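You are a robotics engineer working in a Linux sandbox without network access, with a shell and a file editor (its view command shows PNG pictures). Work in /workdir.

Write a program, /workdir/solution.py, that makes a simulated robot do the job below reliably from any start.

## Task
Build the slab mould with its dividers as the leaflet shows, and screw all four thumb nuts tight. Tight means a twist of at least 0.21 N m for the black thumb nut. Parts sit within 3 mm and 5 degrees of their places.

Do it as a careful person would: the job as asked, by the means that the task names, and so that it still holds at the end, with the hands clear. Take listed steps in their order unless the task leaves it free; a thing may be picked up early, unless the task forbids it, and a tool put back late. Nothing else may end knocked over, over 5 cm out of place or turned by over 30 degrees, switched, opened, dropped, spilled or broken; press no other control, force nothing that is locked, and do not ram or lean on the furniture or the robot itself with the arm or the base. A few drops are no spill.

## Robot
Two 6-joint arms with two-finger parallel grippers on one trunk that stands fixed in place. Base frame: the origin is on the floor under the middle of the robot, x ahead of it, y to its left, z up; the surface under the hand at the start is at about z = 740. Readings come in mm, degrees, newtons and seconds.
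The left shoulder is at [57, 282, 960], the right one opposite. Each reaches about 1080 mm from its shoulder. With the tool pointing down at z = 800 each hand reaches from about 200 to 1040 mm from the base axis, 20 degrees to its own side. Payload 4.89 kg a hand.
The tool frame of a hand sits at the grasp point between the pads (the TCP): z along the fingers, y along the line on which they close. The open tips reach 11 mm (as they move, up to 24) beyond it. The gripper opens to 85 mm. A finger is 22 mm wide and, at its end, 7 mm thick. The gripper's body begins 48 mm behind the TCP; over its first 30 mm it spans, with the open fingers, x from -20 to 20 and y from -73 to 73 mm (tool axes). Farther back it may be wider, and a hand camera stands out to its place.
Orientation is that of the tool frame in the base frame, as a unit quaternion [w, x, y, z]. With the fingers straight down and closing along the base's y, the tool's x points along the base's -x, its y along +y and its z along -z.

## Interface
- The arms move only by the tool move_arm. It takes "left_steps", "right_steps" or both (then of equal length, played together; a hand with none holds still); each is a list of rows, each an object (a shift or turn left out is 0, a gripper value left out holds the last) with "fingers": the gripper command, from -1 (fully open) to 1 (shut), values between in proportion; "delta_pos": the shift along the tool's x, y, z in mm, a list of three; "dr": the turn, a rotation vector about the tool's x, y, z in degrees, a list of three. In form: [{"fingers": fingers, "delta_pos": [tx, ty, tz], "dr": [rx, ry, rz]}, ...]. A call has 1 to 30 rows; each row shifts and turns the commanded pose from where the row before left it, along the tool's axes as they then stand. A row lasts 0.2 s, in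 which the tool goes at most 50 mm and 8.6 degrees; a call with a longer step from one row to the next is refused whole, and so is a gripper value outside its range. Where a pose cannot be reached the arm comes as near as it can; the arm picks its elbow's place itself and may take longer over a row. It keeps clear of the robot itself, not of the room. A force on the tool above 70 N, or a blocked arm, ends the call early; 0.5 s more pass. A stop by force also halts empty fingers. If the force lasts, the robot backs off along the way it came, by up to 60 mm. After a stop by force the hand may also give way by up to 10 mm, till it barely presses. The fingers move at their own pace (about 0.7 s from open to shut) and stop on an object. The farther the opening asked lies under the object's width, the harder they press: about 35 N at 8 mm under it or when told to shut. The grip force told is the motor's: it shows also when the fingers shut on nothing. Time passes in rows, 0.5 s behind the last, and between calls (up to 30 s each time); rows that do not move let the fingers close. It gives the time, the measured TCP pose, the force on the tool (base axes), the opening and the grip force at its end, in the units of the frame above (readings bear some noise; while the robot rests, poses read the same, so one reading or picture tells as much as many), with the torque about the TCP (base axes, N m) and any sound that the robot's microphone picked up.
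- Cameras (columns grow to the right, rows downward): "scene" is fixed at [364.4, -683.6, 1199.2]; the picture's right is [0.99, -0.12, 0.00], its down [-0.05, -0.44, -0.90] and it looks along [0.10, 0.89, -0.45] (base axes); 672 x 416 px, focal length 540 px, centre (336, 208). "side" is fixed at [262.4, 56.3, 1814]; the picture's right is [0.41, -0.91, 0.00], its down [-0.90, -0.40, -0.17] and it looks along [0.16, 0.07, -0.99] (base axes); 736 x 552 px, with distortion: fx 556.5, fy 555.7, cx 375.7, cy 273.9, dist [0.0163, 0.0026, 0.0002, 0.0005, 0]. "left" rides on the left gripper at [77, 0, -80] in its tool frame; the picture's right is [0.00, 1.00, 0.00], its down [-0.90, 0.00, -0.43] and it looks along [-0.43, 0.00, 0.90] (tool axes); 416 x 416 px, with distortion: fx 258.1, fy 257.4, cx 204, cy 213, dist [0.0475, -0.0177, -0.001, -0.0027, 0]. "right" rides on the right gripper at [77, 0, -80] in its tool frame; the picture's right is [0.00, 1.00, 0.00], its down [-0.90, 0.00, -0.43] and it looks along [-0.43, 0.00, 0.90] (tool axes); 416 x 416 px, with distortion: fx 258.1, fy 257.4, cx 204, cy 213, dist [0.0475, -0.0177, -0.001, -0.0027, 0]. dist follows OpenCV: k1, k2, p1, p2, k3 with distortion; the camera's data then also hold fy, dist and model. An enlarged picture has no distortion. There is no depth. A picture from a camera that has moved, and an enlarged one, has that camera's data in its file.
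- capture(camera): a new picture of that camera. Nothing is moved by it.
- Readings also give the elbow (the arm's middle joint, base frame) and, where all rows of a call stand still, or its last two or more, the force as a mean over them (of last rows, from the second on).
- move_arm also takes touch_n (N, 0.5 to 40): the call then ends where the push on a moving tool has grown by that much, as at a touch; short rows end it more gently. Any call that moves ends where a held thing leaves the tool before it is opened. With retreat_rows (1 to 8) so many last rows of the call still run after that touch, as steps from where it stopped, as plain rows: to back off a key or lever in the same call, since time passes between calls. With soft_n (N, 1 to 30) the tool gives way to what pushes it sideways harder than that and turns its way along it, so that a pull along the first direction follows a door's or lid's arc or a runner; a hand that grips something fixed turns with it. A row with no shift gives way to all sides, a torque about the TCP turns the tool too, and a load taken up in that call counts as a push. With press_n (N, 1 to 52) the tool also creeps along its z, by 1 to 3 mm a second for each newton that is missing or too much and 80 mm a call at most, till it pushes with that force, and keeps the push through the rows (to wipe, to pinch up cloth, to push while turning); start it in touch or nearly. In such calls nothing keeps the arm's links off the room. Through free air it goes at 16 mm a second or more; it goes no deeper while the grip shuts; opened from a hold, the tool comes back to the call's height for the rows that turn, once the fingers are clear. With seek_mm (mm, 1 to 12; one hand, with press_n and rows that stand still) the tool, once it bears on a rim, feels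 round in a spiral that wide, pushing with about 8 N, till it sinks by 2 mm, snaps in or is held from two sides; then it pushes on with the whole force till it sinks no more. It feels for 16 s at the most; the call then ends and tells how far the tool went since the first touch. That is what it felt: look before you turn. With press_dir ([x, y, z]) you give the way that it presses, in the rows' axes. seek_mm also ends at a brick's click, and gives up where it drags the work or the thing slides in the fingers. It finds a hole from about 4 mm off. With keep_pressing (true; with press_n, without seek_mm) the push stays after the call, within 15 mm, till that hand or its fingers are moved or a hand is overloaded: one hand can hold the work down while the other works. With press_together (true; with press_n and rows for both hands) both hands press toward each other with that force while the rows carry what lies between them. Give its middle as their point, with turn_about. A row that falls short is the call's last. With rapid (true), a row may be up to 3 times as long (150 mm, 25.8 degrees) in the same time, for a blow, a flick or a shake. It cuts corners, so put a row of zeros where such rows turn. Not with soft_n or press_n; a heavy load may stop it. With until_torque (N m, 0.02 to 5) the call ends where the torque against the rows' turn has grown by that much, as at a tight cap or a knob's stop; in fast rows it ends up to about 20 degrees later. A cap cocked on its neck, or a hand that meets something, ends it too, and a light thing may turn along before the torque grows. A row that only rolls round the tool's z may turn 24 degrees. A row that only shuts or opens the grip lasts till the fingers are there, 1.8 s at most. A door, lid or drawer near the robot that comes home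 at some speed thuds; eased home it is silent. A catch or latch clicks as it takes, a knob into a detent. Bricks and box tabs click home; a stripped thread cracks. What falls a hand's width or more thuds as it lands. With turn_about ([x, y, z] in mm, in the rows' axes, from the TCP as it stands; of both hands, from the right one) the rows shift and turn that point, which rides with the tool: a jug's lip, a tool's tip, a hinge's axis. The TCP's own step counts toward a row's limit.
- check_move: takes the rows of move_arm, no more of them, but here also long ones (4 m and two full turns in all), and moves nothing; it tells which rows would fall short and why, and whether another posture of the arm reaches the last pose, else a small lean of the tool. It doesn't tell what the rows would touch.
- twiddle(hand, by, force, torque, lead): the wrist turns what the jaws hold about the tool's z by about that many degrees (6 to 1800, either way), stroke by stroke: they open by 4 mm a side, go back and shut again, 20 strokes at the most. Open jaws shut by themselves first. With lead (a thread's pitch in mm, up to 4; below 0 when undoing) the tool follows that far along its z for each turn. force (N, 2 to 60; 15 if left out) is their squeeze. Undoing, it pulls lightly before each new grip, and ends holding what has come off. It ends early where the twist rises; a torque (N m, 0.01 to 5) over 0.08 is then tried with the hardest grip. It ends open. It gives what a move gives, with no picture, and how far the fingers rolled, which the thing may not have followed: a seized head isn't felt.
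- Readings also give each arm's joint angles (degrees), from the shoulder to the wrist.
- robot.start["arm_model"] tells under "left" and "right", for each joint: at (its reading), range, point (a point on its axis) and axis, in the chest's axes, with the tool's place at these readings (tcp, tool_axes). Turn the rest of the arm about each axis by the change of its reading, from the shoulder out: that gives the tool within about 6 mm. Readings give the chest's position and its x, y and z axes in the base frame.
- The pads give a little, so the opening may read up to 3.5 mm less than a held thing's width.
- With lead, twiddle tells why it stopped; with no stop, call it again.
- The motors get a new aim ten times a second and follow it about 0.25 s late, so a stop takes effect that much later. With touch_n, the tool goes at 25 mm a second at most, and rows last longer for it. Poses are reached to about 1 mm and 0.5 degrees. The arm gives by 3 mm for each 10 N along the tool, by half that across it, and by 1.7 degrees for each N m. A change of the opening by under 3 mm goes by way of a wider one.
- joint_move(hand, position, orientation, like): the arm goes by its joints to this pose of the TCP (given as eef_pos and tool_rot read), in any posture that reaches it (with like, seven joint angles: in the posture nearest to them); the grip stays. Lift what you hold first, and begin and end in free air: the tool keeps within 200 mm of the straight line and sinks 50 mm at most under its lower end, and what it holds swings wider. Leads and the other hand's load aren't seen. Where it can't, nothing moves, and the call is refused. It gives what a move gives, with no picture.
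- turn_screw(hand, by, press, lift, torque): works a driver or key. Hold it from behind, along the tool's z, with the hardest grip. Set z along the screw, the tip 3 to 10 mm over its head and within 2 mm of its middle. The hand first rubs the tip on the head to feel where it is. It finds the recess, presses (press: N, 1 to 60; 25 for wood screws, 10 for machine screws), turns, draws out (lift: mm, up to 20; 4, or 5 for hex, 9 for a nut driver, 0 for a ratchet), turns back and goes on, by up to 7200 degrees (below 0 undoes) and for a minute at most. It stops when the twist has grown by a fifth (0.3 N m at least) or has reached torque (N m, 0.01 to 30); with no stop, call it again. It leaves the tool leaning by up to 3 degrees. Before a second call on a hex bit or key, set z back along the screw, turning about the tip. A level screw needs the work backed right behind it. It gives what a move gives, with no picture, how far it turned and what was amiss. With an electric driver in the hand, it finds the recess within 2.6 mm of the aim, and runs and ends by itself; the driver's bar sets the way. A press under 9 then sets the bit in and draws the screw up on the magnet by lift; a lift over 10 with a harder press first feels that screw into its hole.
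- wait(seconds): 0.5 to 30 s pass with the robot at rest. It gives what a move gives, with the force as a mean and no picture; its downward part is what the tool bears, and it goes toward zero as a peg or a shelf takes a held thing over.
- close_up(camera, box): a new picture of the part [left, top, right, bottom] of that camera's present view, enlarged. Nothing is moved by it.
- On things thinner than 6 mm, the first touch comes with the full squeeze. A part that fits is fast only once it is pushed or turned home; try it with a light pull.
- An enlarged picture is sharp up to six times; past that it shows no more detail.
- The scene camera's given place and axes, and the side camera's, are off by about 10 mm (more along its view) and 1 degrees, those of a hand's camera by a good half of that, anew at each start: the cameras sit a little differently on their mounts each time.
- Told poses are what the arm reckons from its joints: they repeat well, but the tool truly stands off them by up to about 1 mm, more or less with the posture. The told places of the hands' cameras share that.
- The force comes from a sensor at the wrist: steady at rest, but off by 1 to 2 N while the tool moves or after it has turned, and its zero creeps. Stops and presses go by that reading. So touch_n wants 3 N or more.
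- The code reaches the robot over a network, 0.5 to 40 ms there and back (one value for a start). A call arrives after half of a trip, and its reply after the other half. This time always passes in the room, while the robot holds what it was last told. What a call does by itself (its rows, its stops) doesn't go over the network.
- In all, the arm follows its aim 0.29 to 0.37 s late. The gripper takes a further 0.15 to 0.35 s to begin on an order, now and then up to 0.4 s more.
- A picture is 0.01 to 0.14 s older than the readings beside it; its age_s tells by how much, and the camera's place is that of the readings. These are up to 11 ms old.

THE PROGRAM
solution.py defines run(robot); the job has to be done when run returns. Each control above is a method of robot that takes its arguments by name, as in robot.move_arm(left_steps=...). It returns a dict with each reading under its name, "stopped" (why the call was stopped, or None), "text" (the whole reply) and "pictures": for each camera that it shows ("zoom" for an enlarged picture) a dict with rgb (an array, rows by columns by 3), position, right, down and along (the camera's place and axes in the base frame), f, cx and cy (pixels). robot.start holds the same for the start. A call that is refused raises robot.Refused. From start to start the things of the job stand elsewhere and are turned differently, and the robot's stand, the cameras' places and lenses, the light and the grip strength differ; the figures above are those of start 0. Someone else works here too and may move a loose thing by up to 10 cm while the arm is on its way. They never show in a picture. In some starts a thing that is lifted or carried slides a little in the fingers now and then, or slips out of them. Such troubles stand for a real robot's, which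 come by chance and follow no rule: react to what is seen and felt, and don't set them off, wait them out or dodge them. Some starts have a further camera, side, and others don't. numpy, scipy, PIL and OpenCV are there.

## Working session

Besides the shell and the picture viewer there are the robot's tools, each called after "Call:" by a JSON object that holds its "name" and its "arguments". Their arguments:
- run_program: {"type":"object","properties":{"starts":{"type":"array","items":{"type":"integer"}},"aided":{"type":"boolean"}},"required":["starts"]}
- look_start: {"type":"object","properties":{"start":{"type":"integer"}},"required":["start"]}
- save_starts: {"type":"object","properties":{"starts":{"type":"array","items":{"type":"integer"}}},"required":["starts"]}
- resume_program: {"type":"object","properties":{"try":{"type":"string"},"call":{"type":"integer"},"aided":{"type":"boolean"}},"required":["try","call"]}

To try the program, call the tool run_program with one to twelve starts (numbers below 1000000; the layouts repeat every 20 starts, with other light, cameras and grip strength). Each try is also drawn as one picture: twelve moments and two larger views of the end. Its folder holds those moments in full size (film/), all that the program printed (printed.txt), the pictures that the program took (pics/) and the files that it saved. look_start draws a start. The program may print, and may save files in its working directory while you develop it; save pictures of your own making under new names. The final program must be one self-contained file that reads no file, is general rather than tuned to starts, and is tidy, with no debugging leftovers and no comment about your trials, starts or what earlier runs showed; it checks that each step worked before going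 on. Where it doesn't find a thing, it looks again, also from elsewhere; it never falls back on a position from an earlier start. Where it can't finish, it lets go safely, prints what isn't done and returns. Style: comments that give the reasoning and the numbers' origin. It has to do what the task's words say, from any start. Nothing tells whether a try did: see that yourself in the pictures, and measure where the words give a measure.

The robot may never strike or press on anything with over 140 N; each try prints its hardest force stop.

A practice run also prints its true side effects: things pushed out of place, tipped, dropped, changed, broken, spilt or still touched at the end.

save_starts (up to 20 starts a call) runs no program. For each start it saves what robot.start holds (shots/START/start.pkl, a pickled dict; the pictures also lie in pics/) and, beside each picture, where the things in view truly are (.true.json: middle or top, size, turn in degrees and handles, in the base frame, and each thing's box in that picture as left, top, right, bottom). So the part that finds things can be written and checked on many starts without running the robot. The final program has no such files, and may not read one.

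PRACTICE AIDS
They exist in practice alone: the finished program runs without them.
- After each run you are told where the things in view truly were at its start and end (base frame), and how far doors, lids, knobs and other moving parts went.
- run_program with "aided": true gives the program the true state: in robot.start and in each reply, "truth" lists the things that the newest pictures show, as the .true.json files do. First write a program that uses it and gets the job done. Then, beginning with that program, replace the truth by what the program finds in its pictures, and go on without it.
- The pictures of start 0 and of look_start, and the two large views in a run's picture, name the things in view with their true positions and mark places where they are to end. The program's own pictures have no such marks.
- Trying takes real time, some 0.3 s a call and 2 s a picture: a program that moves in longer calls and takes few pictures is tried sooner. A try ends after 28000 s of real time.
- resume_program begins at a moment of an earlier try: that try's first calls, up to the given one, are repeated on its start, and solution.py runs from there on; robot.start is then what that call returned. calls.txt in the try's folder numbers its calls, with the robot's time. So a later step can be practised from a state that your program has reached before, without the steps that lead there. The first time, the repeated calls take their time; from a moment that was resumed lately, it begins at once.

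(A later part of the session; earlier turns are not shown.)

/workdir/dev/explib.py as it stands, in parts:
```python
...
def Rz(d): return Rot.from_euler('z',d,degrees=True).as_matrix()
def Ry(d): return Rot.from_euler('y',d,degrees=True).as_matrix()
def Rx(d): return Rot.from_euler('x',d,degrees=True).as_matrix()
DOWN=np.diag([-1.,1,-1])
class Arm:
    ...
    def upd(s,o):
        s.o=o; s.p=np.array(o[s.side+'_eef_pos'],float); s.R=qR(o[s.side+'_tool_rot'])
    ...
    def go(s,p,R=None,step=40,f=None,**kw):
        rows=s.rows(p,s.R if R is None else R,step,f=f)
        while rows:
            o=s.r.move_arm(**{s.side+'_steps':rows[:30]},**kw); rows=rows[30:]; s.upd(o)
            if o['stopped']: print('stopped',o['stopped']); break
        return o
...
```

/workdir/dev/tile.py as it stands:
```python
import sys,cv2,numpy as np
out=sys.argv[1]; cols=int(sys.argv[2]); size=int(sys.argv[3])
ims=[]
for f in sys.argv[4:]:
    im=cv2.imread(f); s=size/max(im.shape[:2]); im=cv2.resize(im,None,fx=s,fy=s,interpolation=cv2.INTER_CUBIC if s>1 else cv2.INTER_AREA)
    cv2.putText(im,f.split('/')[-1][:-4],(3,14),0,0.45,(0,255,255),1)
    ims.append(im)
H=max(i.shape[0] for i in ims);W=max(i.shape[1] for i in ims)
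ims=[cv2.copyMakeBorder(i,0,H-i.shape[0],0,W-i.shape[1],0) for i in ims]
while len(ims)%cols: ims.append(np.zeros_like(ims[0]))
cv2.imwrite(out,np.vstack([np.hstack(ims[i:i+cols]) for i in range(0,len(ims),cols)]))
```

Call:
{"name": "run_program", "arguments": {"starts": [0], "aided": true}}

```text
start 0: the program ran to its end; ended at 119 s after 198 calls; force stops 0; side effects: none; picture: runs/005_start0/film.png
truly, at the start (base frame, mm): mould base middle [525.0, 164.0, 782.0], turned -91.0 degrees; long mould wall middle [553.0, 572.0, 762.0], turned 15.0 degrees; short mould wall middle [438.0, 408.0, 762.0], turned -94.0 degrees; long divider middle [478.0, -209.0, 783.0], turned 0.0 degrees; dark batten middle [355.0, 190.0, 747.0], turned 1.0 degrees; long mould wall middle [437.0, 464.0, 762.0], turned 0.0 degrees; short mould wall middle [477.0, 352.0, 762.0], turned 96.0 degrees; long divider middle [478.0, -245.0, 783.0], turned 0.0 degrees; dark batten middle [295.0, 257.0, 747.0], turned 179.0 degrees; short divider middle [478.0, -65.0, 783.0], turned 0.0 degrees; short divider middle [478.0, -101.0, 783.0], turned 0.0 degrees; short divider middle [478.0, -137.0, 783.0], turned 0.0 degrees; short divider middle [478.0, -173.0, 783.0], turned 0.0 degrees; black thumb nut middle [640.0, -114.0, 749.0], turned -38.0 degrees; black thumb nut middle [306.0, 79.0, 749.0], turned -176.0 degrees; black thumb nut middle [337.0, -116.0, 749.0], turned -6.0 degrees
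truly, at the end (base frame, mm): mould base middle [525.0, 164.0, 782.0], turned -91.0 degrees; long mould wall middle [553.0, 572.0, 762.0], turned 15.0 degrees; short mould wall middle [438.0, 408.0, 762.0], turned -94.0 degrees; long divider middle [478.0, -209.0, 783.0], turned 0.0 degrees; dark batten middle [355.0, 190.0, 747.0], turned 1.0 degrees; long mould wall middle [437.0, 464.0, 762.0], turned 0.0 degrees; short mould wall middle [477.0, 352.0, 762.0], turned 96.0 degrees; long divider middle [478.0, -245.0, 783.0], turned 0.0 degrees; dark batten middle [295.0, 257.0, 747.0], turned 179.0 degrees; short divider middle [478.0, -65.0, 783.0], turned 0.0 degrees; short divider middle [478.0, -101.0, 783.0], turned 0.0 degrees; short divider middle [478.0, -137.0, 783.0], turned 0.0 degrees; short divider middle [478.0, -173.0, 783.0], turned 0.0 degrees; black thumb nut middle [640.0, -114.0, 749.0], turned -38.0 degrees; black thumb nut middle [306.0, 79.0, 749.0], turned -176.0 degrees; black thumb nut middle [337.0, -116.0, 749.0], turned -6.0 degrees
 940.7]), 'right': array([-1.    , -0.0017,  0.0025]), 'down': array([-4.000e-04,  9.013e-01,  4.332e-01]), 'along': array([-0.003 ,  0.4332, -0.9013]), 'f': 263.3, 'cx': 202.8, 'cy': 212.3, 'age_s': 0.12}
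view 42.9 [583.4, 164.2, 908.9] [-0.214, -0.003, 0.977, -0.001] [0.0, 1.9, -1.2] [-0.24, 0.05, 0.08] 85.3
view 45.5 [515.3, 164.7, 909.3] [-0.004, 0.002, 1.0, 0.001] [0.4, 0.5, -0.6] [-0.08, 0.08, 0.02] 85.3
view 48.0 [623.2, 223.3, 979.0] [-0.213, 0.002, 0.977, 0.0] [0.7, 2.5, -1.4] [-0.33, 0.16, 0.11] 85.3
view 50.7 [543.7, 103.7, 979.4] [-0.218, -0.002, 0.976, 0.001] [0.4, 2.4, -1.2] [-0.3, 0.13, 0.1] 85.3
view 54.8 [525.3, 175.9, 926.4] [0.0, -0.706, 0.708, -0.002] [1.1, -4.9, 3.4] [0.6, 0.05, 0.16] 85.3
view 57.5 [525.0, 222.8, 929.7] [0.152, 0.693, -0.688, 0.151] [3.0, -3.4, 1.7] [0.45, 0.28, -0.03] 85.3
view 61.6 [542.2, 164.3, 911.9] [-0.086, 0.002, 0.996, -0.002] [-0.1, 0.8, -0.7] [-0.11, 0.02, 0.01] 85.3
view 65.8 [524.8, 151.9, 927.2] [-0.001, 0.707, 0.707, 0.0] [-1.1, 5.8, -4.4] [-0.74, -0.05, -0.12] 85.3
view 68.3 [524.7, 105.4, 929.4] [-0.15, 0.692, 0.689, 0.152] [-2.3, 6.8, -3.4] [-0.59, -0.2, -0.32] 85.3
view 71.2 [533.4, 155.2, 931.6] [-0.083, 0.381, 0.92, 0.035] [-1.1, 3.7, -2.7] [-0.43, -0.06, -0.03] 85.3
view 75.3 [534.2, 172.9, 931.9] [-0.082, -0.381, 0.92, -0.033] [0.9, -1.2, 1.2] [0.13, 0.04, 0.03] 85.3
view 84.8 [584.0, 163.0, 907.1] [-0.216, -0.001, 0.976, -0.003] [-0.1, 0.6, -0.7] [-0.07, 0.03, 0.02] 85.3
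view 87.4 [515.4, 164.6, 908.8] [-0.001, 0.002, 1.0, 0.003] [0.3, -0.1, 0.3] [0.02, 0.04, -0.01] 85.3
view 90.1 [597.6, 209.7, 962.3] [-0.166, 0.0, 0.986, 0.002] [0.7, 0.4, -0.5] [-0.05, 0.12, 0.0] 85.3
view 92.5 [543.4, 104.1, 979.7] [-0.218, 0.001, 0.976, -0.002] [-0.2, 1.0, -0.5] [-0.11, 0.01, 0.04] 85.3
view 96.6 [525.3, 175.5, 926.6] [-0.001, 0.708, -0.707, -0.001] [-0.9, -1.4, -0.6] [0.21, -0.18, -0.03] 85.3
view 99.1 [524.5, 222.7, 929.2] [0.152, 0.691, -0.69, 0.153] [-1.3, -0.3, -1.7] [-0.03, -0.22, 0.03] 85.3
view 103.2 [542.5, 163.8, 912.3] [-0.088, 0.001, 0.996, -0.002] [0.0, 0.2, -0.2] [-0.03, 0.02, 0.0] 85.3
view 107.3 [524.9, 152.5, 926.8] [0.0, 0.708, 0.706, 0.002] [1.2, 1.4, 1.1] [-0.2, 0.22, 0.01] 85.3
view 109.8 [525.4, 105.3, 929.3] [-0.153, 0.69, 0.69, 0.153] [1.2, 0.9, 0.7] [-0.17, 0.22, 0.08] 85.3
view 112.8 [533.7, 155.5, 931.3] [-0.081, 0.382, 0.92, 0.031] [0.6, 0.3, 0.5] [-0.06, 0.09, 0.01] 85.3
view 116.9 [534.1, 172.1, 931.9] [-0.08, -0.381, 0.921, -0.031] [-0.7, -0.6, -0.7] [0.08, -0.12, -0.03] 85.3
```

```bash
cd /workdir; cat runs/005_start0/printed.txt | cut -c1-260
```

```text
go 2.0 [520.1, 200.1, 899.9] [0.001, 0.0, 1.0, 0.0] [-0.1, 0.0, -0.5] [0.0, 0.01, 0.02] 85.3
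wait 3.0 [520.3, 200.1, 900.1] [0.0, 0.001, 1.0, -0.001] [0.0, 0.2, -0.6] [-0.04, 0.02, 0.02] 85.3
wait 4.0 [520.3, 200.1, 900.1] [0.0, 0.001, 1.0, -0.001] [-0.2, 0.5, -0.5] [-0.08, -0.01, 0.02] 85.3
wait 5.0 [520.3, 200.1, 900.1] [0.0, 0.001, 1.0, -0.001] [0.0, 0.1, -0.3] [-0.03, 0.02, 0.01] 85.3
d0.1 5.8 [520.3, 200.1, 900.1] [0.0, 0.001, 1.0, -0.001] [0.1, 0.3, -0.2] [-0.05, 0.03, 0.01] 85.3
d0.1 6.6 [520.3, 200.1, 900.1] [0.0, 0.001, 1.0, -0.001] [0.1, 0.1, -0.2] [-0.03, 0.03, 0.01] 85.3
d0.2 7.5 [519.4, 199.8, 899.9] [0.0, 0.001, 1.0, -0.001] [-0.2, 0.7, 0.1] [-0.09, -0.01, 0.01] 85.3
d0.2 8.3 [519.4, 199.9, 900.0] [0.0, 0.001, 1.0, -0.001] [0.1, 0.7, 0.1] [-0.1, 0.02, 0.01] 85.3
d-0.2 9.1 [519.4, 199.9, 900.0] [0.0, 0.001, 1.0, -0.001] [-0.1, 0.8, -0.2] [-0.11, 0.0, 0.01] 85.3
d-0.2 9.9 [519.4, 199.8, 900.0] [0.0, 0.001, 1.0, -0.001] [-0.3, 0.8, -0.1] [-0.12, -0.03, 0.01] 85.3
d0.5 10.7 [519.5, 201.0, 899.9] [0.0, 0.001, 1.0, -0.001] [-0.3, 0.7, -0.1] [-0.09, -0.04, 0.01] 85.3
d-0.5 11.6 [519.4, 199.9, 900.2] [0.0, 0.001, 1.0, -0.001] [0.0, 0.9, 0.0] [-0.14, -0.01, 0.01] 85.3
d0.0 12.4 [519.4, 200.0, 900.1] [0.0, 0.001, 1.0, -0.001] [0.1, 0.9, -0.2] [-0.14, 0.02, 0.01] 85.3
d0.0 13.2 [519.4, 200.0, 900.1] [0.0, 0.001, 1.0, -0.001] [0.2, 0.9, -0.1] [-0.14, 0.03, 0.02] 85.3
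corr 14.0 [520.6, 199.7, 899.9] [0.0, 0.001, 1.0, -0.001] [0.0, 0.6, 0.1] [-0.1, 0.0, 0.01] 85.3
corr 14.8 [520.5, 199.7, 899.9] [0.001, -0.004, 1.0, 0.004] [0.0, 0.4, -0.2] [-0.06, 0.0, 0.0] 85.3
corr 15.7 [519.3, 201.0, 899.8] [0.0, 0.002, 1.0, -0.002] [-0.1, -0.2, -0.7] [0.0, -0.03, 0.01] 85.3
go 18.7 [520.7, 99.6, 900.0] [-0.001, 0.709, -0.705, -0.001] [1.1, -4.9, 4.1] [0.59, 0.08, 0.15] 85.3
wait 19.7 [520.8, 99.7, 900.0] [-0.001, 0.708, -0.706, -0.001] [1.1, -5.1, 3.7] [0.62, 0.08, 0.16] 85.3
wait 20.7 [520.8, 99.7, 900.0] [-0.001, 0.708, -0.706, -0.001] [1.2, -5.3, 3.7] [0.64, 0.11, 0.15] 85.3
corr 21.5 [519.7, 99.9, 899.9] [-0.001, 0.708, -0.706, -0.001] [1.1, -5.2, 3.2] [0.65, 0.08, 0.15] 85.3
corr 22.3 [519.8, 99.9, 900.0] [-0.002, -0.705, 0.709, -0.002] [0.8, -4.8, 3.4] [0.59, 0.02, 0.15] 85.3
down 24.8 [519.9, 99.9, 860.9] [0.0, 0.708, -0.707, -0.001] [0.7, -5.5, 3.8] [0.68, 0.03, 0.16] 85.3
wait 25.8 [519.8, 99.9, 861.0] [0.0, 0.708, -0.707, -0.001] [0.9, -5.4, 3.8] [0.66, 0.05, 0.16] 85.3
f-0.5 27.0 [519.8, 99.9, 861.0] [0.0, 0.708, -0.707, -0.001] [0.8, -5.5, 3.8] [0.67, 0.04, 0.16] 64.5
f0.0 28.2 [519.8, 99.9, 861.0] [0.0, 0.708, -0.707, -0.001] [0.9, -5.2, 3.8] [0.63, 0.05, 0.16] 42.4
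f0.5 29.4 [519.8, 99.9, 861.0] [0.0, 0.708, -0.707, -0.001] [1.3, -5.2, 3.6] [0.63, 0.09, 0.17] 21.2
f0.7 30.7 [519.8, 99.9, 861.0] [0.0, 0.708, -0.707, -0.001] [1.4, -5.0, 3.4] [0.62, 0.11, 0.16] 12.4
f0.8 32.1 [519.8, 99.9, 861.0] [0.0, 0.708, -0.707, -0.001] [1.3, -5.3, 3.5] [0.65, 0.1, 0.15] 8.4
f0.9 33.8 [519.8, 99.9, 861.0] [0.0, 0.708, -0.707, -0.001] [1.1, -5.4, 3.6] [0.67, 0.07, 0.15] 4.8
f1.0 34.8 [519.8, 99.9, 861.0] [0.0, 0.708, -0.707, -0.001] [1.1, -5.4, 3.7] [0.66, 0.08, 0.15] 0.0
f-1.0 36.6 [519.8, 99.9, 861.0] [0.0, 0.708, -0.707, -0.001] [1.3, -5.3, 3.2] [0.64, 0.1, 0.15] 85.3
{'position': array([519.6,  23.2, 940.7]), 'right': array([-1.    , -0.0017,  0.0025]), 'down': array([-4.000e-04,  9.013e-01,  4.332e-01]), 'along': array([-0.003 ,  0.4332, -0.9013]), 'f': 263.3, 'cx': 202.8, 'cy': 212.3, 'age_s': 0.12}
view 42.9 [583.4, 164.2, 908.9] [-0.214, -0.003, 0.977, -0.001] [0.0, 1.9, -1.2] [-0.24, 0.05, 0.08] 85.3
view 45.5 [515.3, 164.7, 909.3] [-0.004, 0.002, 1.0, 0.001] [0.4, 0.5, -0.6] [-0.08, 0.08, 0.02] 85.3
view 48.0 [623.2, 223.3, 979.0] [-0.213, 0.002, 0.977, 0.0] [0.7, 2.5, -1.4] [-0.33, 0.16, 0.11] 85.3
view 50.7 [543.7, 103.7, 979.4] [-0.218, -0.002, 0.976, 0.001] [0.4, 2.4, -1.2] [-0.3, 0.13, 0.1] 85.3
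view 54.8 [525.3, 175.9, 926.4] [0.0, -0.706, 0.708, -0.002] [1.1, -4.9, 3.4] [0.6, 0.05, 0.16] 85.3
view 57.5 [525.0, 222.8, 929.7] [0.152, 0.693, -0.688, 0.151] [3.0, -3.4, 1.7] [0.45, 0.28, -0.03] 85.3
view 61.6 [542.2, 164.3, 911.9] [-0.086, 0.002, 0.996, -0.002] [-0.1, 0.8, -0.7] [-0.11, 0.02, 0.01] 85.3
view 65.8 [524.8, 151.9, 927.2] [-0.001, 0.707, 0.707, 0.0] [-1.1, 5.8, -4.4] [-0.74, -0.05, -0.12] 85.3
view 68.3 [524.7, 105.4, 929.4] [-0.15, 0.692, 0.689, 0.152] [-2.3, 6.8, -3.4] [-0.59, -0.2, -0.32] 85.3
view 71.2 [533.4, 155.2, 931.6] [-0.083, 0.381, 0.92, 0.035] [-1.1, 3.7, -2.7] [-0.43, -0.06, -0.03] 85.3
view 75.3 [534.2, 172.9, 931.9] [-0.082, -0.381, 0.92, -0.033] [0.9, -1.2, 1.2] [0.13, 0.04, 0.03] 85.3
view 84.8 [584.0, 163.0, 907.1] [-0.216, -0.001, 0.976, -0.003] [-0.1, 0.6, -0.7] [-0.07, 0.03, 0.02] 85.3
view 87.4 [515.4, 164.6, 908.8] [-0.001, 0.002, 1.0, 0.003] [0.3, -0.1, 0.3] [0.02, 0.04, -0.01] 85.3
view 90.1 [597.6, 209.7, 962.3] [-0.166, 0.0, 0.986, 0.002] [0.7, 0.4, -0.5] [-0.05, 0.12, 0.0] 85.3
view 92.5 [543.4, 104.1, 979.7] [-0.218, 0.001, 0.976, -0.002] [-0.2, 1.0, -0.5] [-0.11, 0.01, 0.04] 85.3
view 96.6 [525.3, 175.5, 926.6] [-0.001, 0.708, -0.707, -0.001] [-0.9, -1.4, -0.6] [0.21, -0.18, -0.03] 85.3
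view 99.1 [524.5, 222.7, 929.2] [0.152, 0.691, -0.69, 0.153] [-1.3, -0.3, -1.7] [-0.03, -0.22, 0.03] 85.3
view 103.2 [542.5, 163.8, 912.3] [-0.088, 0.001, 0.996, -0.002] [0.0, 0.2, -0.2] [-0.03, 0.02, 0.0] 85.3
view 107.3 [524.9, 152.5, 926.8] [0.0, 0.708, 0.706, 0.002] [1.2, 1.4, 1.1] [-0.2, 0.22, 0.01] 85.3
view 109.8 [525.4, 105.3, 929.3] [-0.153, 0.69, 0.69, 0.153] [1.2, 0.9, 0.7] [-0.17, 0.22, 0.08] 85.3
view 112.8 [533.7, 155.5, 931.3] [-0.081, 0.382, 0.92, 0.031] [0.6, 0.3, 0.5] [-0.06, 0.09, 0.01] 85.3
view 116.9 [534.1, 172.1, 931.9] [-0.08, -0.381, 0.921, -0.031] [-0.7, -0.6, -0.7] [0.08, -0.12, -0.03] 85.3
```

```bash
cd /workdir; cat dev/explib.py > solution.py; cat >> solution.py <<'E'
def run(robot):
    L=Arm(robot,'left')
    L.go([520,200,900],DOWN)
    L.upd(robot.wait(seconds=0.5))
    log=[]
    def rec(tag,cmd):
        z=robot.close_up(camera='left',box=[200,200,220,220])['pictures']['zoom']
        log.append((tag,cmd.copy(),L.p.copy(),L.o['left_joint angles'],z['position'],np.stack([z['right'],z['down'],z['along']],1),L.o['left_force']))
    cmd=np.zeros(6); rec(-1,cmd)
    for ax,st in ((0,0.2),(1,0.2),(2,0.2),(5,0.1),(4,0.1)):
        for s in [1]*12+[-1]*12:
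            d=np.zeros(6); d[ax]=s*st; cmd+=d
            L.upd(robot.move_arm(left_steps=[{'delta_pos':d[:3].tolist(),'dr':d[3:].tolist()},{}])); rec(ax,cmd)
    pickle.dump(log,open('log.pkl','wb'))
E
cat > dev/ramp.py <<'E'
import pickle,sys,numpy as np,cv2
from scipy.spatial.transform import Rotation as Rot
log=pickle.load(open(sys.argv[1],'rb'))
R0=log[0][5]; p0=log[0][2]
D=np.diag([-1.,1,-1])
np.set_printoptions(precision=2,suppress=True,linewidth=200)
for ax,cmd,p,j,cp,R,f in log:
    rv=D.T@Rot.from_matrix(R@R0.T).as_rotvec(degrees=True)
    print(ax,'%.1f'%cmd[ax],D.T@(p-p0),rv,*np.delete(j,2))
E
```

```text
(no output)
```

Call:
{"name": "run_program", "arguments": {"starts": [0], "aided": true}}

```text
start 0: the program ran to its end; ended at 127 s after 243 calls; force stops 0; side effects: none; picture: runs/006_start0/film.png
truly, at the start (base frame, mm): mould base middle [525.0, 164.0, 782.0], turned -91.0 degrees; long mould wall middle [553.0, 572.0, 762.0], turned 15.0 degrees; short mould wall middle [438.0, 408.0, 762.0], turned -94.0 degrees; long divider middle [478.0, -209.0, 783.0], turned 0.0 degrees; dark batten middle [355.0, 190.0, 747.0], turned 1.0 degrees; long mould wall middle [437.0, 464.0, 762.0], turned 0.0 degrees; short mould wall middle [477.0, 352.0, 762.0], turned 96.0 degrees; long divider middle [478.0, -245.0, 783.0], turned 0.0 degrees; dark batten middle [295.0, 257.0, 747.0], turned 179.0 degrees; short divider middle [478.0, -65.0, 783.0], turned 0.0 degrees; short divider middle [478.0, -101.0, 783.0], turned 0.0 degrees; short divider middle [478.0, -137.0, 783.0], turned 0.0 degrees; short divider middle [478.0, -173.0, 783.0], turned 0.0 degrees; black thumb nut middle [640.0, -114.0, 749.0], turned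 -38.0 degrees; black thumb nut middle [306.0, 79.0, 749.0], turned -176.0 degrees; black thumb nut middle [337.0, -116.0, 749.0], turned -6.0 degrees
truly, at the end (base frame, mm): mould base middle [525.0, 164.0, 782.0], turned -91.0 degrees; long mould wall middle [553.0, 572.0, 762.0], turned 15.0 degrees; short mould wall middle [438.0, 408.0, 762.0], turned -94.0 degrees; long divider middle [478.0, -209.0, 783.0], turned 0.0 degrees; dark batten middle [355.0, 190.0, 747.0], turned 1.0 degrees; long mould wall middle [437.0, 464.0, 762.0], turned 0.0 degrees; short mould wall middle [477.0, 352.0, 762.0], turned 96.0 degrees; long divider middle [478.0, -245.0, 783.0], turned 0.0 degrees; dark batten middle [295.0, 257.0, 747.0], turned 179.0 degrees; short divider middle [478.0, -65.0, 783.0], turned 0.0 degrees; short divider middle [478.0, -101.0, 783.0], turned 0.0 degrees; short divider middle [478.0, -137.0, 783.0], turned 0.0 degrees; short divider middle [478.0, -173.0, 783.0], turned 0.0 degrees; black thumb nut middle [640.0, -114.0, 749.0], turned -38.0 degrees; black thumb nut middle [306.0, 79.0, 749.0], turned -176.0 degrees; black thumb nut middle [337.0, -116.0, 749.0], turned -6.0 degrees
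```

```bash
cd /workdir; python3 dev/ramp.py runs/006_start0/log.pkl | awk '{k=$0; sub(/^[^ ]+ [^ ]+ /,"",k); if(k!=prev) print; prev=k}'
```

```text
-1 0.0 [0. 0. 0.] [-0. -0.  0.] 10.3 10.7 116.3 126.9 89.9 10.3
0 0.2 [0. 0. 0.] [-0.   -0.01  0.01] 10.3 10.7 116.3 126.9 89.9 10.3
0 0.6 [0. 0. 0.] [-0.    0.    0.01] 10.3 10.7 116.3 126.9 89.9 10.3
0 0.8 [ 0.7 -0.1 -0.1] [ 0.02 -0.02  0.03] 10.3 10.5 116.4 127.0 89.9 10.3
0 1.0 [ 0.7 -0.1 -0.1] [ 0.01 -0.01  0.03] 10.3 10.5 116.4 127.0 89.9 10.3
0 1.2 [ 0.7 -0.1 -0.1] [ 0.02 -0.01  0.03] 10.3 10.5 116.4 127.0 89.9 10.3
0 1.4 [ 0.7 -0.1 -0.1] [ 0.01 -0.01  0.03] 10.3 10.5 116.4 127.0 89.9 10.3
0 1.6 [ 0.7 -0.1 -0.1] [ 0.02 -0.01  0.03] 10.3 10.5 116.4 127.0 89.9 10.3
0 2.0 [ 1.8 -0.2  0. ] [ 0.01 -0.01  0.04] 10.3 10.4 116.6 127.0 89.9 10.3
0 2.2 [ 1.8 -0.1  0. ] [0.01 0.01 0.03] 10.3 10.4 116.6 127.0 89.9 10.3
0 2.4 [ 1.8 -0.1  0. ] [0.01 0.   0.03] 10.3 10.4 116.6 127.0 89.9 10.3
0 2.0 [ 1.8 -0.1  0. ] [0.   0.   0.03] 10.3 10.4 116.6 127.0 89.9 10.3
0 1.6 [ 0.9 -0.3  0.3] [-0.02  0.01  0.04] 10.3 10.6 116.4 127.0 89.9 10.3
0 1.4 [ 0.9 -0.3  0.2] [-0.01 -0.01  0.04] 10.3 10.5 116.4 127.0 89.9 10.3
0 0.6 [ 0.2 -0.3  0. ] [-0.   -0.03  0.03] 10.3 10.6 116.3 127.0 89.9 10.3
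0 0.4 [-0.1 -0.3  0. ] [-0.   -0.02  0.02] 10.3 10.7 116.3 126.9 89.9 10.3
0 0.2 [-0.1 -0.3  0. ] [-0.   -0.02  0.03] 10.3 10.7 116.3 126.9 89.9 10.3
0 0.0 [-0.1 -0.3  0. ] [-0.   -0.02  0.02] 10.3 10.7 116.3 126.9 89.9 10.3
1 0.2 [-0.1 -0.3  0. ] [-0.   -0.02  0.03] 10.3 10.7 116.3 126.9 89.9 10.3
1 0.4 [-0.1 -0.3  0. ] [-0.   -0.02  0.02] 10.3 10.7 116.3 126.9 89.9 10.3
1 0.6 [-0.2  0.9  0.2] [-0.01 -0.01  0.03] 10.2 10.6 116.3 127.0 89.9 10.1
1 1.6 [-0.3  1.7 -0.2] [ 0.   -0.01  0.02] 10.1 10.6 116.4 127.0 89.9 10.0
1 1.8 [-0.3  1.7 -0.2] [-0.   -0.01  0.02] 10.1 10.6 116.4 127.0 89.9 10.0
1 2.0 [-0.3  1.7 -0.2] [ 0.   -0.01  0.02] 10.1 10.6 116.4 127.0 89.9 10.0
1 1.8 [-0.3  1.7 -0.2] [-0.   -0.01  0.02] 10.1 10.6 116.4 127.0 89.9 10.0
1 1.2 [-0.4  0.7  0.1] [ 0.   -0.02  0.02] 10.2 10.6 116.3 126.9 89.9 10.2
1 1.0 [-0.4  0.7  0.1] [ 0.01 -0.03  0.01] 10.2 10.6 116.3 127.0 89.9 10.1
1 0.6 [-0.4  0.7  0.1] [ 0.   -0.02  0.01] 10.2 10.6 116.3 126.9 89.9 10.1
1 0.4 [-0.4  0.7  0.1] [ 0.   -0.03  0.01] 10.2 10.6 116.3 126.9 89.9 10.1
1 0.2 [-0.2 -0.3 -0.1] [-0.02  0.    0.04] 10.3 10.7 116.3 126.9 89.9 10.3
1 0.0 [-0.2 -0.3 -0.1] [-0.    0.    0.03] 10.3 10.7 116.3 126.9 89.9 10.3
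2 0.2 [-0.2 -0.3 -0.1] [-0.01  0.    0.03] 10.3 10.7 116.3 126.9 89.9 10.3
2 0.6 [-0.2 -0.1  1.1] [-0.01 -0.02  0.02] 10.3 10.8 116.3 127.1 89.9 10.3
2 0.8 [-0.2 -0.1  1. ] [-0.01 -0.03  0.02] 10.3 10.8 116.3 127.1 89.9 10.3
2 1.4 [-0.2 -0.1  1. ] [-0.01 -0.02  0.02] 10.3 10.8 116.3 127.1 89.9 10.3
2 1.6 [-0.1 -0.1  2.1] [0.   0.   0.04] 10.3 10.8 116.4 127.3 89.9 10.3
2 1.8 [-0.1 -0.1  2. ] [ 0.   -0.01  0.04] 10.3 10.8 116.4 127.3 89.9 10.3
2 2.0 [-0.1 -0.1  2. ] [ 0.01 -0.01  0.04] 10.3 10.8 116.4 127.3 89.9 10.3
2 2.2 [-0.1 -0.1  2. ] [ 0.   -0.01  0.04] 10.3 10.8 116.4 127.3 89.9 10.3
2 2.0 [-0.1 -0.1  2. ] [ 0.01 -0.01  0.04] 10.3 10.8 116.4 127.3 89.9 10.3
2 1.6 [-0.1 -0.1  2. ] [ 0.   -0.01  0.04] 10.3 10.8 116.4 127.3 89.9 10.3
2 1.2 [-0.1 -0.3  1.1] [-0.   -0.02  0.04] 10.3 10.7 116.3 127.1 89.9 10.3
2 1.0 [-0.1 -0.3  1.1] [-0.01 -0.02  0.04] 10.3 10.8 116.3 127.1 89.9 10.3
2 0.6 [-0.1 -0.3  1.1] [-0.   -0.02  0.04] 10.3 10.8 116.3 127.1 89.9 10.3
2 0.2 [-0.4 -0.3  0. ] [-0.   -0.03  0.02] 10.3 10.7 116.3 126.9 89.9 10.3
2 0.0 [-0.4 -0.3  0. ] [-0.01 -0.02  0.02] 10.3 10.7 116.3 126.9 89.9 10.3
5 0.1 [-0.4 -0.3  0. ] [-0.   -0.02  0.02] 10.3 10.7 116.3 126.9 89.9 10.3
5 0.2 [-0.4 -0.3  0. ] [-0.   -0.03  0.02] 10.3 10.7 116.3 126.9 89.9 10.3
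5 0.3 [-0.4 -0.3  0. ] [-0.01 -0.03  0.02] 10.3 10.7 116.3 126.9 89.9 10.3
5 0.4 [-0.4 -0.3  0. ] [-0.01 -0.02  0.02] 10.3 10.7 116.3 126.9 89.9 10.3
5 0.5 [-0.4 -0.3  0. ] [ 0.01 -0.02  0.52] 10.3 10.7 116.3 126.9 89.9 9.8
5 1.0 [-0.4 -0.3  0. ] [-0.   -0.01  1.03] 10.3 10.7 116.3 126.9 89.9 9.3
5 0.8 [-0.4 -0.3  0. ] [ 0.   -0.01  1.03] 10.3 10.7 116.3 126.9 89.9 9.3
5 0.7 [-0.4 -0.3  0. ] [-0.01 -0.02  0.52] 10.3 10.7 116.3 126.9 89.9 9.8
5 0.2 [-0.4 -0.3  0. ] [-0.01 -0.02  0.02] 10.3 10.7 116.3 126.9 89.9 10.3
5 0.1 [-0.4 -0.3  0. ] [-0.01 -0.02  0.01] 10.3 10.7 116.3 126.9 89.9 10.3
4 0.4 [-0.5 -0.3  0. ] [-0.06  0.48  0.02] 10.3 10.8 115.9 126.2 89.9 10.2
4 0.5 [-0.5 -0.3  0. ] [-0.06  0.47  0.02] 10.3 10.8 115.9 126.2 89.9 10.2
4 0.9 [-0.7 -0.3  0. ] [-0.11  0.98  0.01] 10.3 11.0 115.5 125.5 89.8 10.2
4 1.0 [-0.6 -0.3  0. ] [-0.11  0.98  0.  ] 10.3 11.0 115.5 125.5 89.9 10.2
4 1.0 [-0.6 -0.3  0. ] [-0.11  0.98  0.  ] 10.3 11.0 115.5 125.5 89.8 10.2
4 0.9 [-0.6 -0.3  0. ] [-0.11  0.98  0.  ] 10.3 11.0 115.5 125.5 89.9 10.2
4 0.6 [-0.5 -0.3  0. ] [-0.04  0.49  0.03] 10.3 10.8 115.9 126.2 89.9 10.2
4 0.1 [-0.4 -0.3  0. ] [ 0.03 -0.03  0.03] 10.3 10.7 116.3 126.9 89.9 10.3
```

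```bash
cd /workdir; cat dev/explib.py > solution.py; cat >> solution.py <<'E'
def run(robot):
    L=Arm(robot,'left')
    L.go([520,200,900],Rz(30)@DOWN)
    L.upd(robot.wait(seconds=0.5))
    log=[]
    def rec(tag,cmd):
        z=robot.close_up(camera='left',box=[200,200,220,220])['pictures']['zoom']
        log.append((tag,cmd.copy(),L.p.copy(),L.o['left_joint angles'],z['position'],np.stack([z['right'],z['down'],z['along']],1),L.o['left_force']))
    cmd=np.zeros(6); rec(-1,cmd)
    for ax,st in ((0,0.4),(4,0.2)):
        for s in [1]*6+[-1]*6:
            d=np.zeros(6); d[ax]=s*st; cmd+=d
            L.upd(robot.move_arm(left_steps=[{'delta_pos':d[:3].tolist(),'dr':d[3:].tolist()},{}])); rec(ax,cmd)
    # closed loops
    for k in range(4):
        rows=[{'dr':[0,0,8]},{'delta_pos':[3,0,0]},{'dr':[0,0,-8]},{'delta_pos':(-Rz(8)@[3,0,0]).tolist()},{}]
        L.upd(robot.move_arm(left_steps=rows)); rec(0,cmd)
    for k in range(4):
        Rm=Rx(4)@Ry(3)@Rx(-4)@Ry(-3)
        rows=[{'dr':[4,0,0]},{'dr':[0,3,0]},{'dr':[-4,0,0]},{'dr':[0,-3,0]},{'dr':Rot.from_matrix(Rm.T).as_rotvec(degrees=True).tolist()},{}]
        L.upd(robot.move_arm(left_steps=rows)); rec(1,cmd)
    # with touch_n / soft_n
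    for kw in ({'touch_n':5},{'soft_n':10}):
      for s in [1]*4+[-1]*4:
        d=np.zeros(6); d[0]=s*0.3; d[5]=s*0.15; cmd+=d
        L.upd(robot.move_arm(left_steps=[{'delta_pos':d[:3].tolist(),'dr':d[3:].tolist()},{}],**kw)); rec(5,cmd)
    pickle.dump(log,open('log.pkl','wb'))
E
```

```text
(no output)
```

Call:
{"name": "run_program", "arguments": {"starts": [0], "aided": true}}

```text
start 0: the program ran to its end; ended at 58 s after 99 calls; force stops 0; side effects: none; picture: runs/007_start0/film.png
truly, at the start (base frame, mm): mould base middle [525.0, 164.0, 782.0], turned -91.0 degrees; long mould wall middle [553.0, 572.0, 762.0], turned 15.0 degrees; short mould wall middle [438.0, 408.0, 762.0], turned -94.0 degrees; long divider middle [478.0, -209.0, 783.0], turned 0.0 degrees; dark batten middle [355.0, 190.0, 747.0], turned 1.0 degrees; long mould wall middle [437.0, 464.0, 762.0], turned 0.0 degrees; short mould wall middle [477.0, 352.0, 762.0], turned 96.0 degrees; long divider middle [478.0, -245.0, 783.0], turned 0.0 degrees; dark batten middle [295.0, 257.0, 747.0], turned 179.0 degrees; short divider middle [478.0, -65.0, 783.0], turned 0.0 degrees; short divider middle [478.0, -101.0, 783.0], turned 0.0 degrees; short divider middle [478.0, -137.0, 783.0], turned 0.0 degrees; short divider middle [478.0, -173.0, 783.0], turned 0.0 degrees; black thumb nut middle [640.0, -114.0, 749.0], turned -38.0 degrees; black thumb nut middle [306.0, 79.0, 749.0], turned -176.0 degrees; black thumb nut middle [337.0, -116.0, 749.0], turned -6.0 degrees
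truly, at the end (base frame, mm): mould base middle [525.0, 164.0, 782.0], turned -91.0 degrees; long mould wall middle [553.0, 572.0, 762.0], turned 15.0 degrees; short mould wall middle [438.0, 408.0, 762.0], turned -94.0 degrees; long divider middle [478.0, -209.0, 783.0], turned 0.0 degrees; dark batten middle [355.0, 190.0, 747.0], turned 1.0 degrees; long mould wall middle [437.0, 464.0, 762.0], turned 0.0 degrees; short mould wall middle [477.0, 352.0, 762.0], turned 96.0 degrees; long divider middle [478.0, -245.0, 783.0], turned 0.0 degrees; dark batten middle [295.0, 257.0, 747.0], turned 179.0 degrees; short divider middle [478.0, -65.0, 783.0], turned 0.0 degrees; short divider middle [478.0, -101.0, 783.0], turned 0.0 degrees; short divider middle [478.0, -137.0, 783.0], turned 0.0 degrees; short divider middle [478.0, -173.0, 783.0], turned 0.0 degrees; black thumb nut middle [640.0, -114.0, 749.0], turned -38.0 degrees; black thumb nut middle [306.0, 79.0, 749.0], turned -176.0 degrees; black thumb nut middle [337.0, -116.0, 749.0], turned -6.0 degrees
```

```bash
cd /workdir; python3 dev/ramp.py runs/007_start0/log.pkl | cut -c1-48
```

```text
-1 0.0 [0. 0. 0.] [ 0. -0.  0.] 10.4 10.6 116.3 
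0 0.4 [0. 0. 0.] [ 0. -0.  0.] 10.4 10.6 116.3 1
0 0.8 [0. 0. 0.] [-0. -0.  0.] 10.4 10.6 116.3 1
0 1.2 [ 0.9 -0.9 -0.1] [ 0.01 -0.    0.02] 10.5 
0 1.6 [ 0.9 -0.9  0. ] [0.01 0.   0.02] 10.5 10.
0 2.0 [ 0.9 -0.9  0. ] [0.01 0.   0.02] 10.5 10.
0 2.4 [ 1.8 -1.9  0.2] [ 0.01 -0.01  0.01] 10.6 
0 2.0 [ 1.8 -1.8  0.2] [0.01 0.   0.01] 10.6 10.
0 1.6 [ 0.7 -0.7  0.2] [ 0.01  0.01 -0.  ] 10.5 
0 1.2 [ 0.7 -0.8  0.2] [0.01 0.01 0.  ] 10.5 10.
0 0.8 [ 0.7 -0.8  0.2] [0.01 0.01 0.  ] 10.5 10.
0 0.4 [-0.2 -1.1  0.2] [ 0.  0. -0.] 10.5 10.7 1
0 0.0 [-0.5  0.1  0.1] [-0.   -0.01 -0.01] 10.3 
4 0.2 [-0.5  0.   0.2] [-0.01 -0.   -0.01] 10.3 
4 0.4 [-0.5  0.1  0.1] [ 0.37  0.46 -0.02] 10.1 
4 0.6 [-0.5  0.1  0. ] [ 0.36  0.44 -0.02] 10.1 
4 0.8 [-0.5  0.1  0.1] [ 0.36  0.44 -0.02] 10.1 
4 1.0 [-0.6  0.1  0. ] [ 0.28  0.94 -0.02] 10.1 
4 1.2 [-0.6  0.2  0. ] [ 0.79  0.99 -0.01] 9.9 1
4 1.0 [-0.7  0.2  0. ] [ 0.79  0.99 -0.02] 9.9 1
4 0.8 [-0.7  0.1  0.1] [ 0.32  0.93 -0.02] 10.1 
4 0.6 [-0.5  0.1  0.1] [ 0.35  0.44 -0.01] 10.1 
4 0.4 [-0.5  0.1  0.1] [ 0.35  0.44 -0.01] 10.1 
4 0.2 [-0.5  0.1  0. ] [ 0.36  0.44 -0.01] 10.1 
4 0.0 [-0.5  0.   0. ] [-0.11 -0.14 -0.02] 10.4 
0 0.0 [-0.5 -0.4 -0.2] [-0.09 -0.14 -0.15] 10.4 
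0 0.0 [-0.2 -0.4  0.7] [-0.08 -0.12 -0.05] 10.4 
0 0.0 [-0.6 -0.2  0.2] [-0.04 -0.18  0.08] 10.4 
0 0.0 [-0.5  0.   0.1] [-0.04 -0.18 -0.15] 10.4 
1 0.0 [-0.7 -0.5  0.1] [ 0.09  0.07 -0.06] 10.3 
1 0.0 [-0.9 -0.4  0. ] [0.15 0.18 0.29] 10.3 10.
1 0.0 [-0.5 -0.4  0.1] [0.08 0.27 0.02] 10.3 10.
1 0.0 [-0.6 -0.2  0.2] [-0.08 -0.1   0.01] 10.4 
5 0.1 [-0.5 -0.2  0.3] [-0.07 -0.08  0.02] 10.4 
5 0.3 [-0.5 -0.2  0.2] [-0.07 -0.08  0.02] 10.4 
5 0.4 [0.5 0.  0.5] [-0.07 -0.1   0.51] 10.4 10.
5 0.6 [ 0.4 -1.   0.5] [-0.07 -0.08  0.51] 10.5 
5 0.4 [ 0.4 -1.   0.4] [-0.07 -0.08  0.51] 10.5 
5 0.3 [ 0.4 -1.   0.4] [-0.07 -0.08  0.51] 10.5 
5 0.1 [-0.6 -0.2  0.4] [-0.08 -0.08  0.02] 10.4 
5 -0.0 [-0.6 -0.2  0.3] [-0.08 -0.09  0.02] 10.4
5 0.1 [-0.5 -0.2  0.3] [-0.08 -0.08  0.02] 10.4 
5 0.3 [-0.5 -0.2  0.4] [-0.08 -0.08  0.02] 10.4 
5 0.4 [ 0.3 -0.8  0.4] [-0.05 -0.1   0.53] 10.5 
5 0.6 [ 0.3 -0.8  0.4] [-0.05 -0.09  0.53] 10.5 
5 0.4 [ 0.3 -0.8  0.4] [-0.05 -0.09  0.53] 10.5 
5 0.3 [ 0.3 -0.8  0.4] [-0.05 -0.1   0.53] 10.5 
5 0.1 [-0.8 -1.   0.5] [-0.07 -0.06  0.02] 10.5 
5 -0.0 [-0.6  0.1  0.6] [-0.05 -0.09  0.01] 10.4
```

```bash
cd /workdir
cat > dev/calib.py <<'E'
import pickle,sys,numpy as np,cv2
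from scipy.optimize import least_squares
from scipy.spatial.transform import Rotation as Rot
from scipy.ndimage import map_coordinates
np.set_printoptions(precision=2,suppress=True,linewidth=200)
log=pickle.load(open(sys.argv[1],'rb'))
def Rz(d): return Rot.from_euler('z',d,degrees=True).as_matrix()
def pts(z):
    im=z['rgb'].astype(np.float32); f=cv2.GaussianBlur(im[...,2]-im[...,1],(0,0),0.8)
    m=((f>10)&(im[...,0]-im[...,1]>10)).astype(np.uint8)
    n,l,st,_=cv2.connectedComponentsWithStats(m)
    if n<2: return np.zeros((0,2))
    k=1+np.argmax(st[1:,4]); m=(l==k).astype(np.uint8)
    c=max(cv2.findContours(m,cv2.RETR_EXTERNAL,cv2.CHAIN_APPROX_NONE)[0],key=len)[:,0].astype(float)
    t=np.roll(c,-4,0)-np.roll(c,4,0); t/=np.linalg.norm(t,axis=1)[:,None]+1e-9; nn=np.stack([-t[:,1],t[:,0]],1)
    ok=(c.min(1)>8)&(c.max(1)<407); c=c[ok][::6]; nn=nn[ok][::6]
    s=np.arange(-7,7.01,0.25); P=c[:,None]+nn[:,None]*s[:,None]
    B=map_coordinates(im[...,2],[P[...,1],P[...,0]],order=1); Rr=map_coordinates(im[...,0],[P[...,1],P[...,0]],order=1)
    a=B[:,:6].mean(1);b=B[:,-6:].mean(1); good=(np.minimum(Rr[:,:6].mean(1),Rr[:,-6:].mean(1))>110)&(abs(a-b)>50)
    fr=((B-b[:,None])/(a-b+1e-9)[:,None]).sum(1)*0.25-0.125-7
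    return (c+nn*fr[:,None])[good]
for side in('left','right'):
    V=[]
    for i,e in enumerate(log):
        if e['side']!=side: continue
        for z in [e['full']]+e['zs']:
            u=pts(z)
            if len(u)<5: continue
            d=np.c_[(u-[z['cx'],z['cy']]+float(sys.argv[2]))/z['f'],np.ones(len(u))]
            V.append((i,z['position'],np.stack([z['right'],z['down'],z['along']],1),d,z is e['full']))
    def res(x,per=False,V=V):
        out=[]
        for i,p,R,d,full in V:
            pp=p+R@x[:3]; D=d@(R@Rot.from_rotvec(x[3:6],degrees=True).as_matrix()).T
            X=pp+D*((x[8]-pp[2])/D[:,2])[:,None]
            q=(X-[x[6],x[7],0])@Rz(x[9])
            r=np.maximum(abs(q[:,0])-x[10],abs(q[:,1])-x[11])
            out.append(r*(0.3 if full else 1))
        return out if per else np.concatenate(out)
    x0=np.r_[np.zeros(6),525,164,754,-91,109,79]
    r=least_squares(res,x0,loss='soft_l1',f_scale=0.3); x=r.x
    print(side,x,'rms',np.sqrt(np.mean(r.fun**2)),np.median(abs(r.fun)))
    for i in sorted({v[0] for v in V}):
        W=[v for v in V if v[0]==i and not v[4]]
        rr=least_squares(lambda y:res(np.r_[x[:6],x[6:10]+y,x[10:]],V=W),np.zeros(4),loss='soft_l1',f_scale=0.2)
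        W=[v for v in V if v[0]==i and v[4]]
        r2=least_squares(lambda y:res(np.r_[x[:6],x[6:10]+y,x[10:]],V=W),np.zeros(4),loss='soft_l1',f_scale=0.2)
        print(i,rr.x,np.median(abs(rr.fun)).round(3),' full',r2.x)
E
python3 dev/calib.py runs/005_start0/log.pkl 0.5
```

```text
left [ -6.72   0.89   9.24  -0.33   0.34  -0.42 523.98 163.84 756.85 -91.1  106.93  77.95] rms 0.1521504323948907 0.09289847357443363
0 [ 0.11 -0.05  0.05  0.03] 0.031  full [ 0.27 -0.01  0.15 -0.  ]
1 [-0.03  0.12 -0.11  0.01] 0.021  full [-0.02  0.12  0.14 -0.06]
2 [ 0.1  -0.02  0.01  0.03] 0.033  full [ 0.32  0.15  0.19 -0.01]
3 [-0.03  0.04  0.37  0.02] 0.03  full [ 0.19 -0.01  0.57 -0.02]
4 [-0.27 -0.23  0.33 -0.01] 0.028  full [-0.31 -0.16  0.56 -0.01]
5 [ 0.31 -0.23 -0.17 -0.01] 0.021  full [ 0.28 -0.15 -0.01 -0.04]
6 [-0.07  0.11  0.03 -0.  ] 0.033  full [-0.    0.15  0.23 -0.04]
7 [-0.01 -0.12 -0.37 -0.02] 0.03  full [ 0.08 -0.2  -0.01 -0.03]
8 [-0.21  0.14 -0.13  0.  ] 0.017  full [-0.14 -0.01  0.09 -0.01]
9 [ 0.06 -0.23 -0.09 -0.02] 0.029  full [ 0.1  -0.28  0.26 -0.05]
10 [ 0.06  0.18  0.21 -0.01] 0.021  full [ 0.13  0.29  0.39 -0.06]
right [  1.62   5.6    2.21   0.09  -0.13  -0.38 524.66 164.57 757.87 -91.25 107.02  78.02] rms 0.21856132658500413 0.079012490406555
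11 [-0.06 -0.06  0.03  0.05] 0.03  full [ 0.13 -0.01  0.49  0.  ]
12 [ 0.06 -0.3  -0.15 -0.03] 0.029  full [ 0.06 -0.29  0.31 -0.07]
13 [ 0.04 -0.07 -0.14  0.  ] 0.026  full [ 0.3   0.09  0.43 -0.05]
14 [-0.02 -0.01  0.16 -0.  ] 0.028  full [ 0.19 -0.09  0.6  -0.05]
15 [-0.06 -0.02 -0.03 -0.01] 0.049  full [-0.03 -0.01  0.39 -0.05]
16 [-0.2   0.05 -0.08  0.02] 0.033  full [-0.18  0.21  0.38 -0.01]
17 [ 0.17  0.12 -0.2   0.01] 0.019  full [ 0.26  0.16  0.27 -0.  ]
18 [ 0.17  0.02 -0.2  -0.  ] 0.037  full [ 0.33 -0.04  0.26 -0.01]
19 [-0.2   0.09  0.16  0.01] 0.044  full [-0.05 -0.09  0.67 -0.02]
20 [ 0.01  0.08 -0.06 -0.  ] 0.035  full [ 0.13  0.05  0.6  -0.07]
21 [ 0.02 -0.08  0.35 -0.02] 0.03  full [ 0.07  0.04  0.84 -0.06]
```

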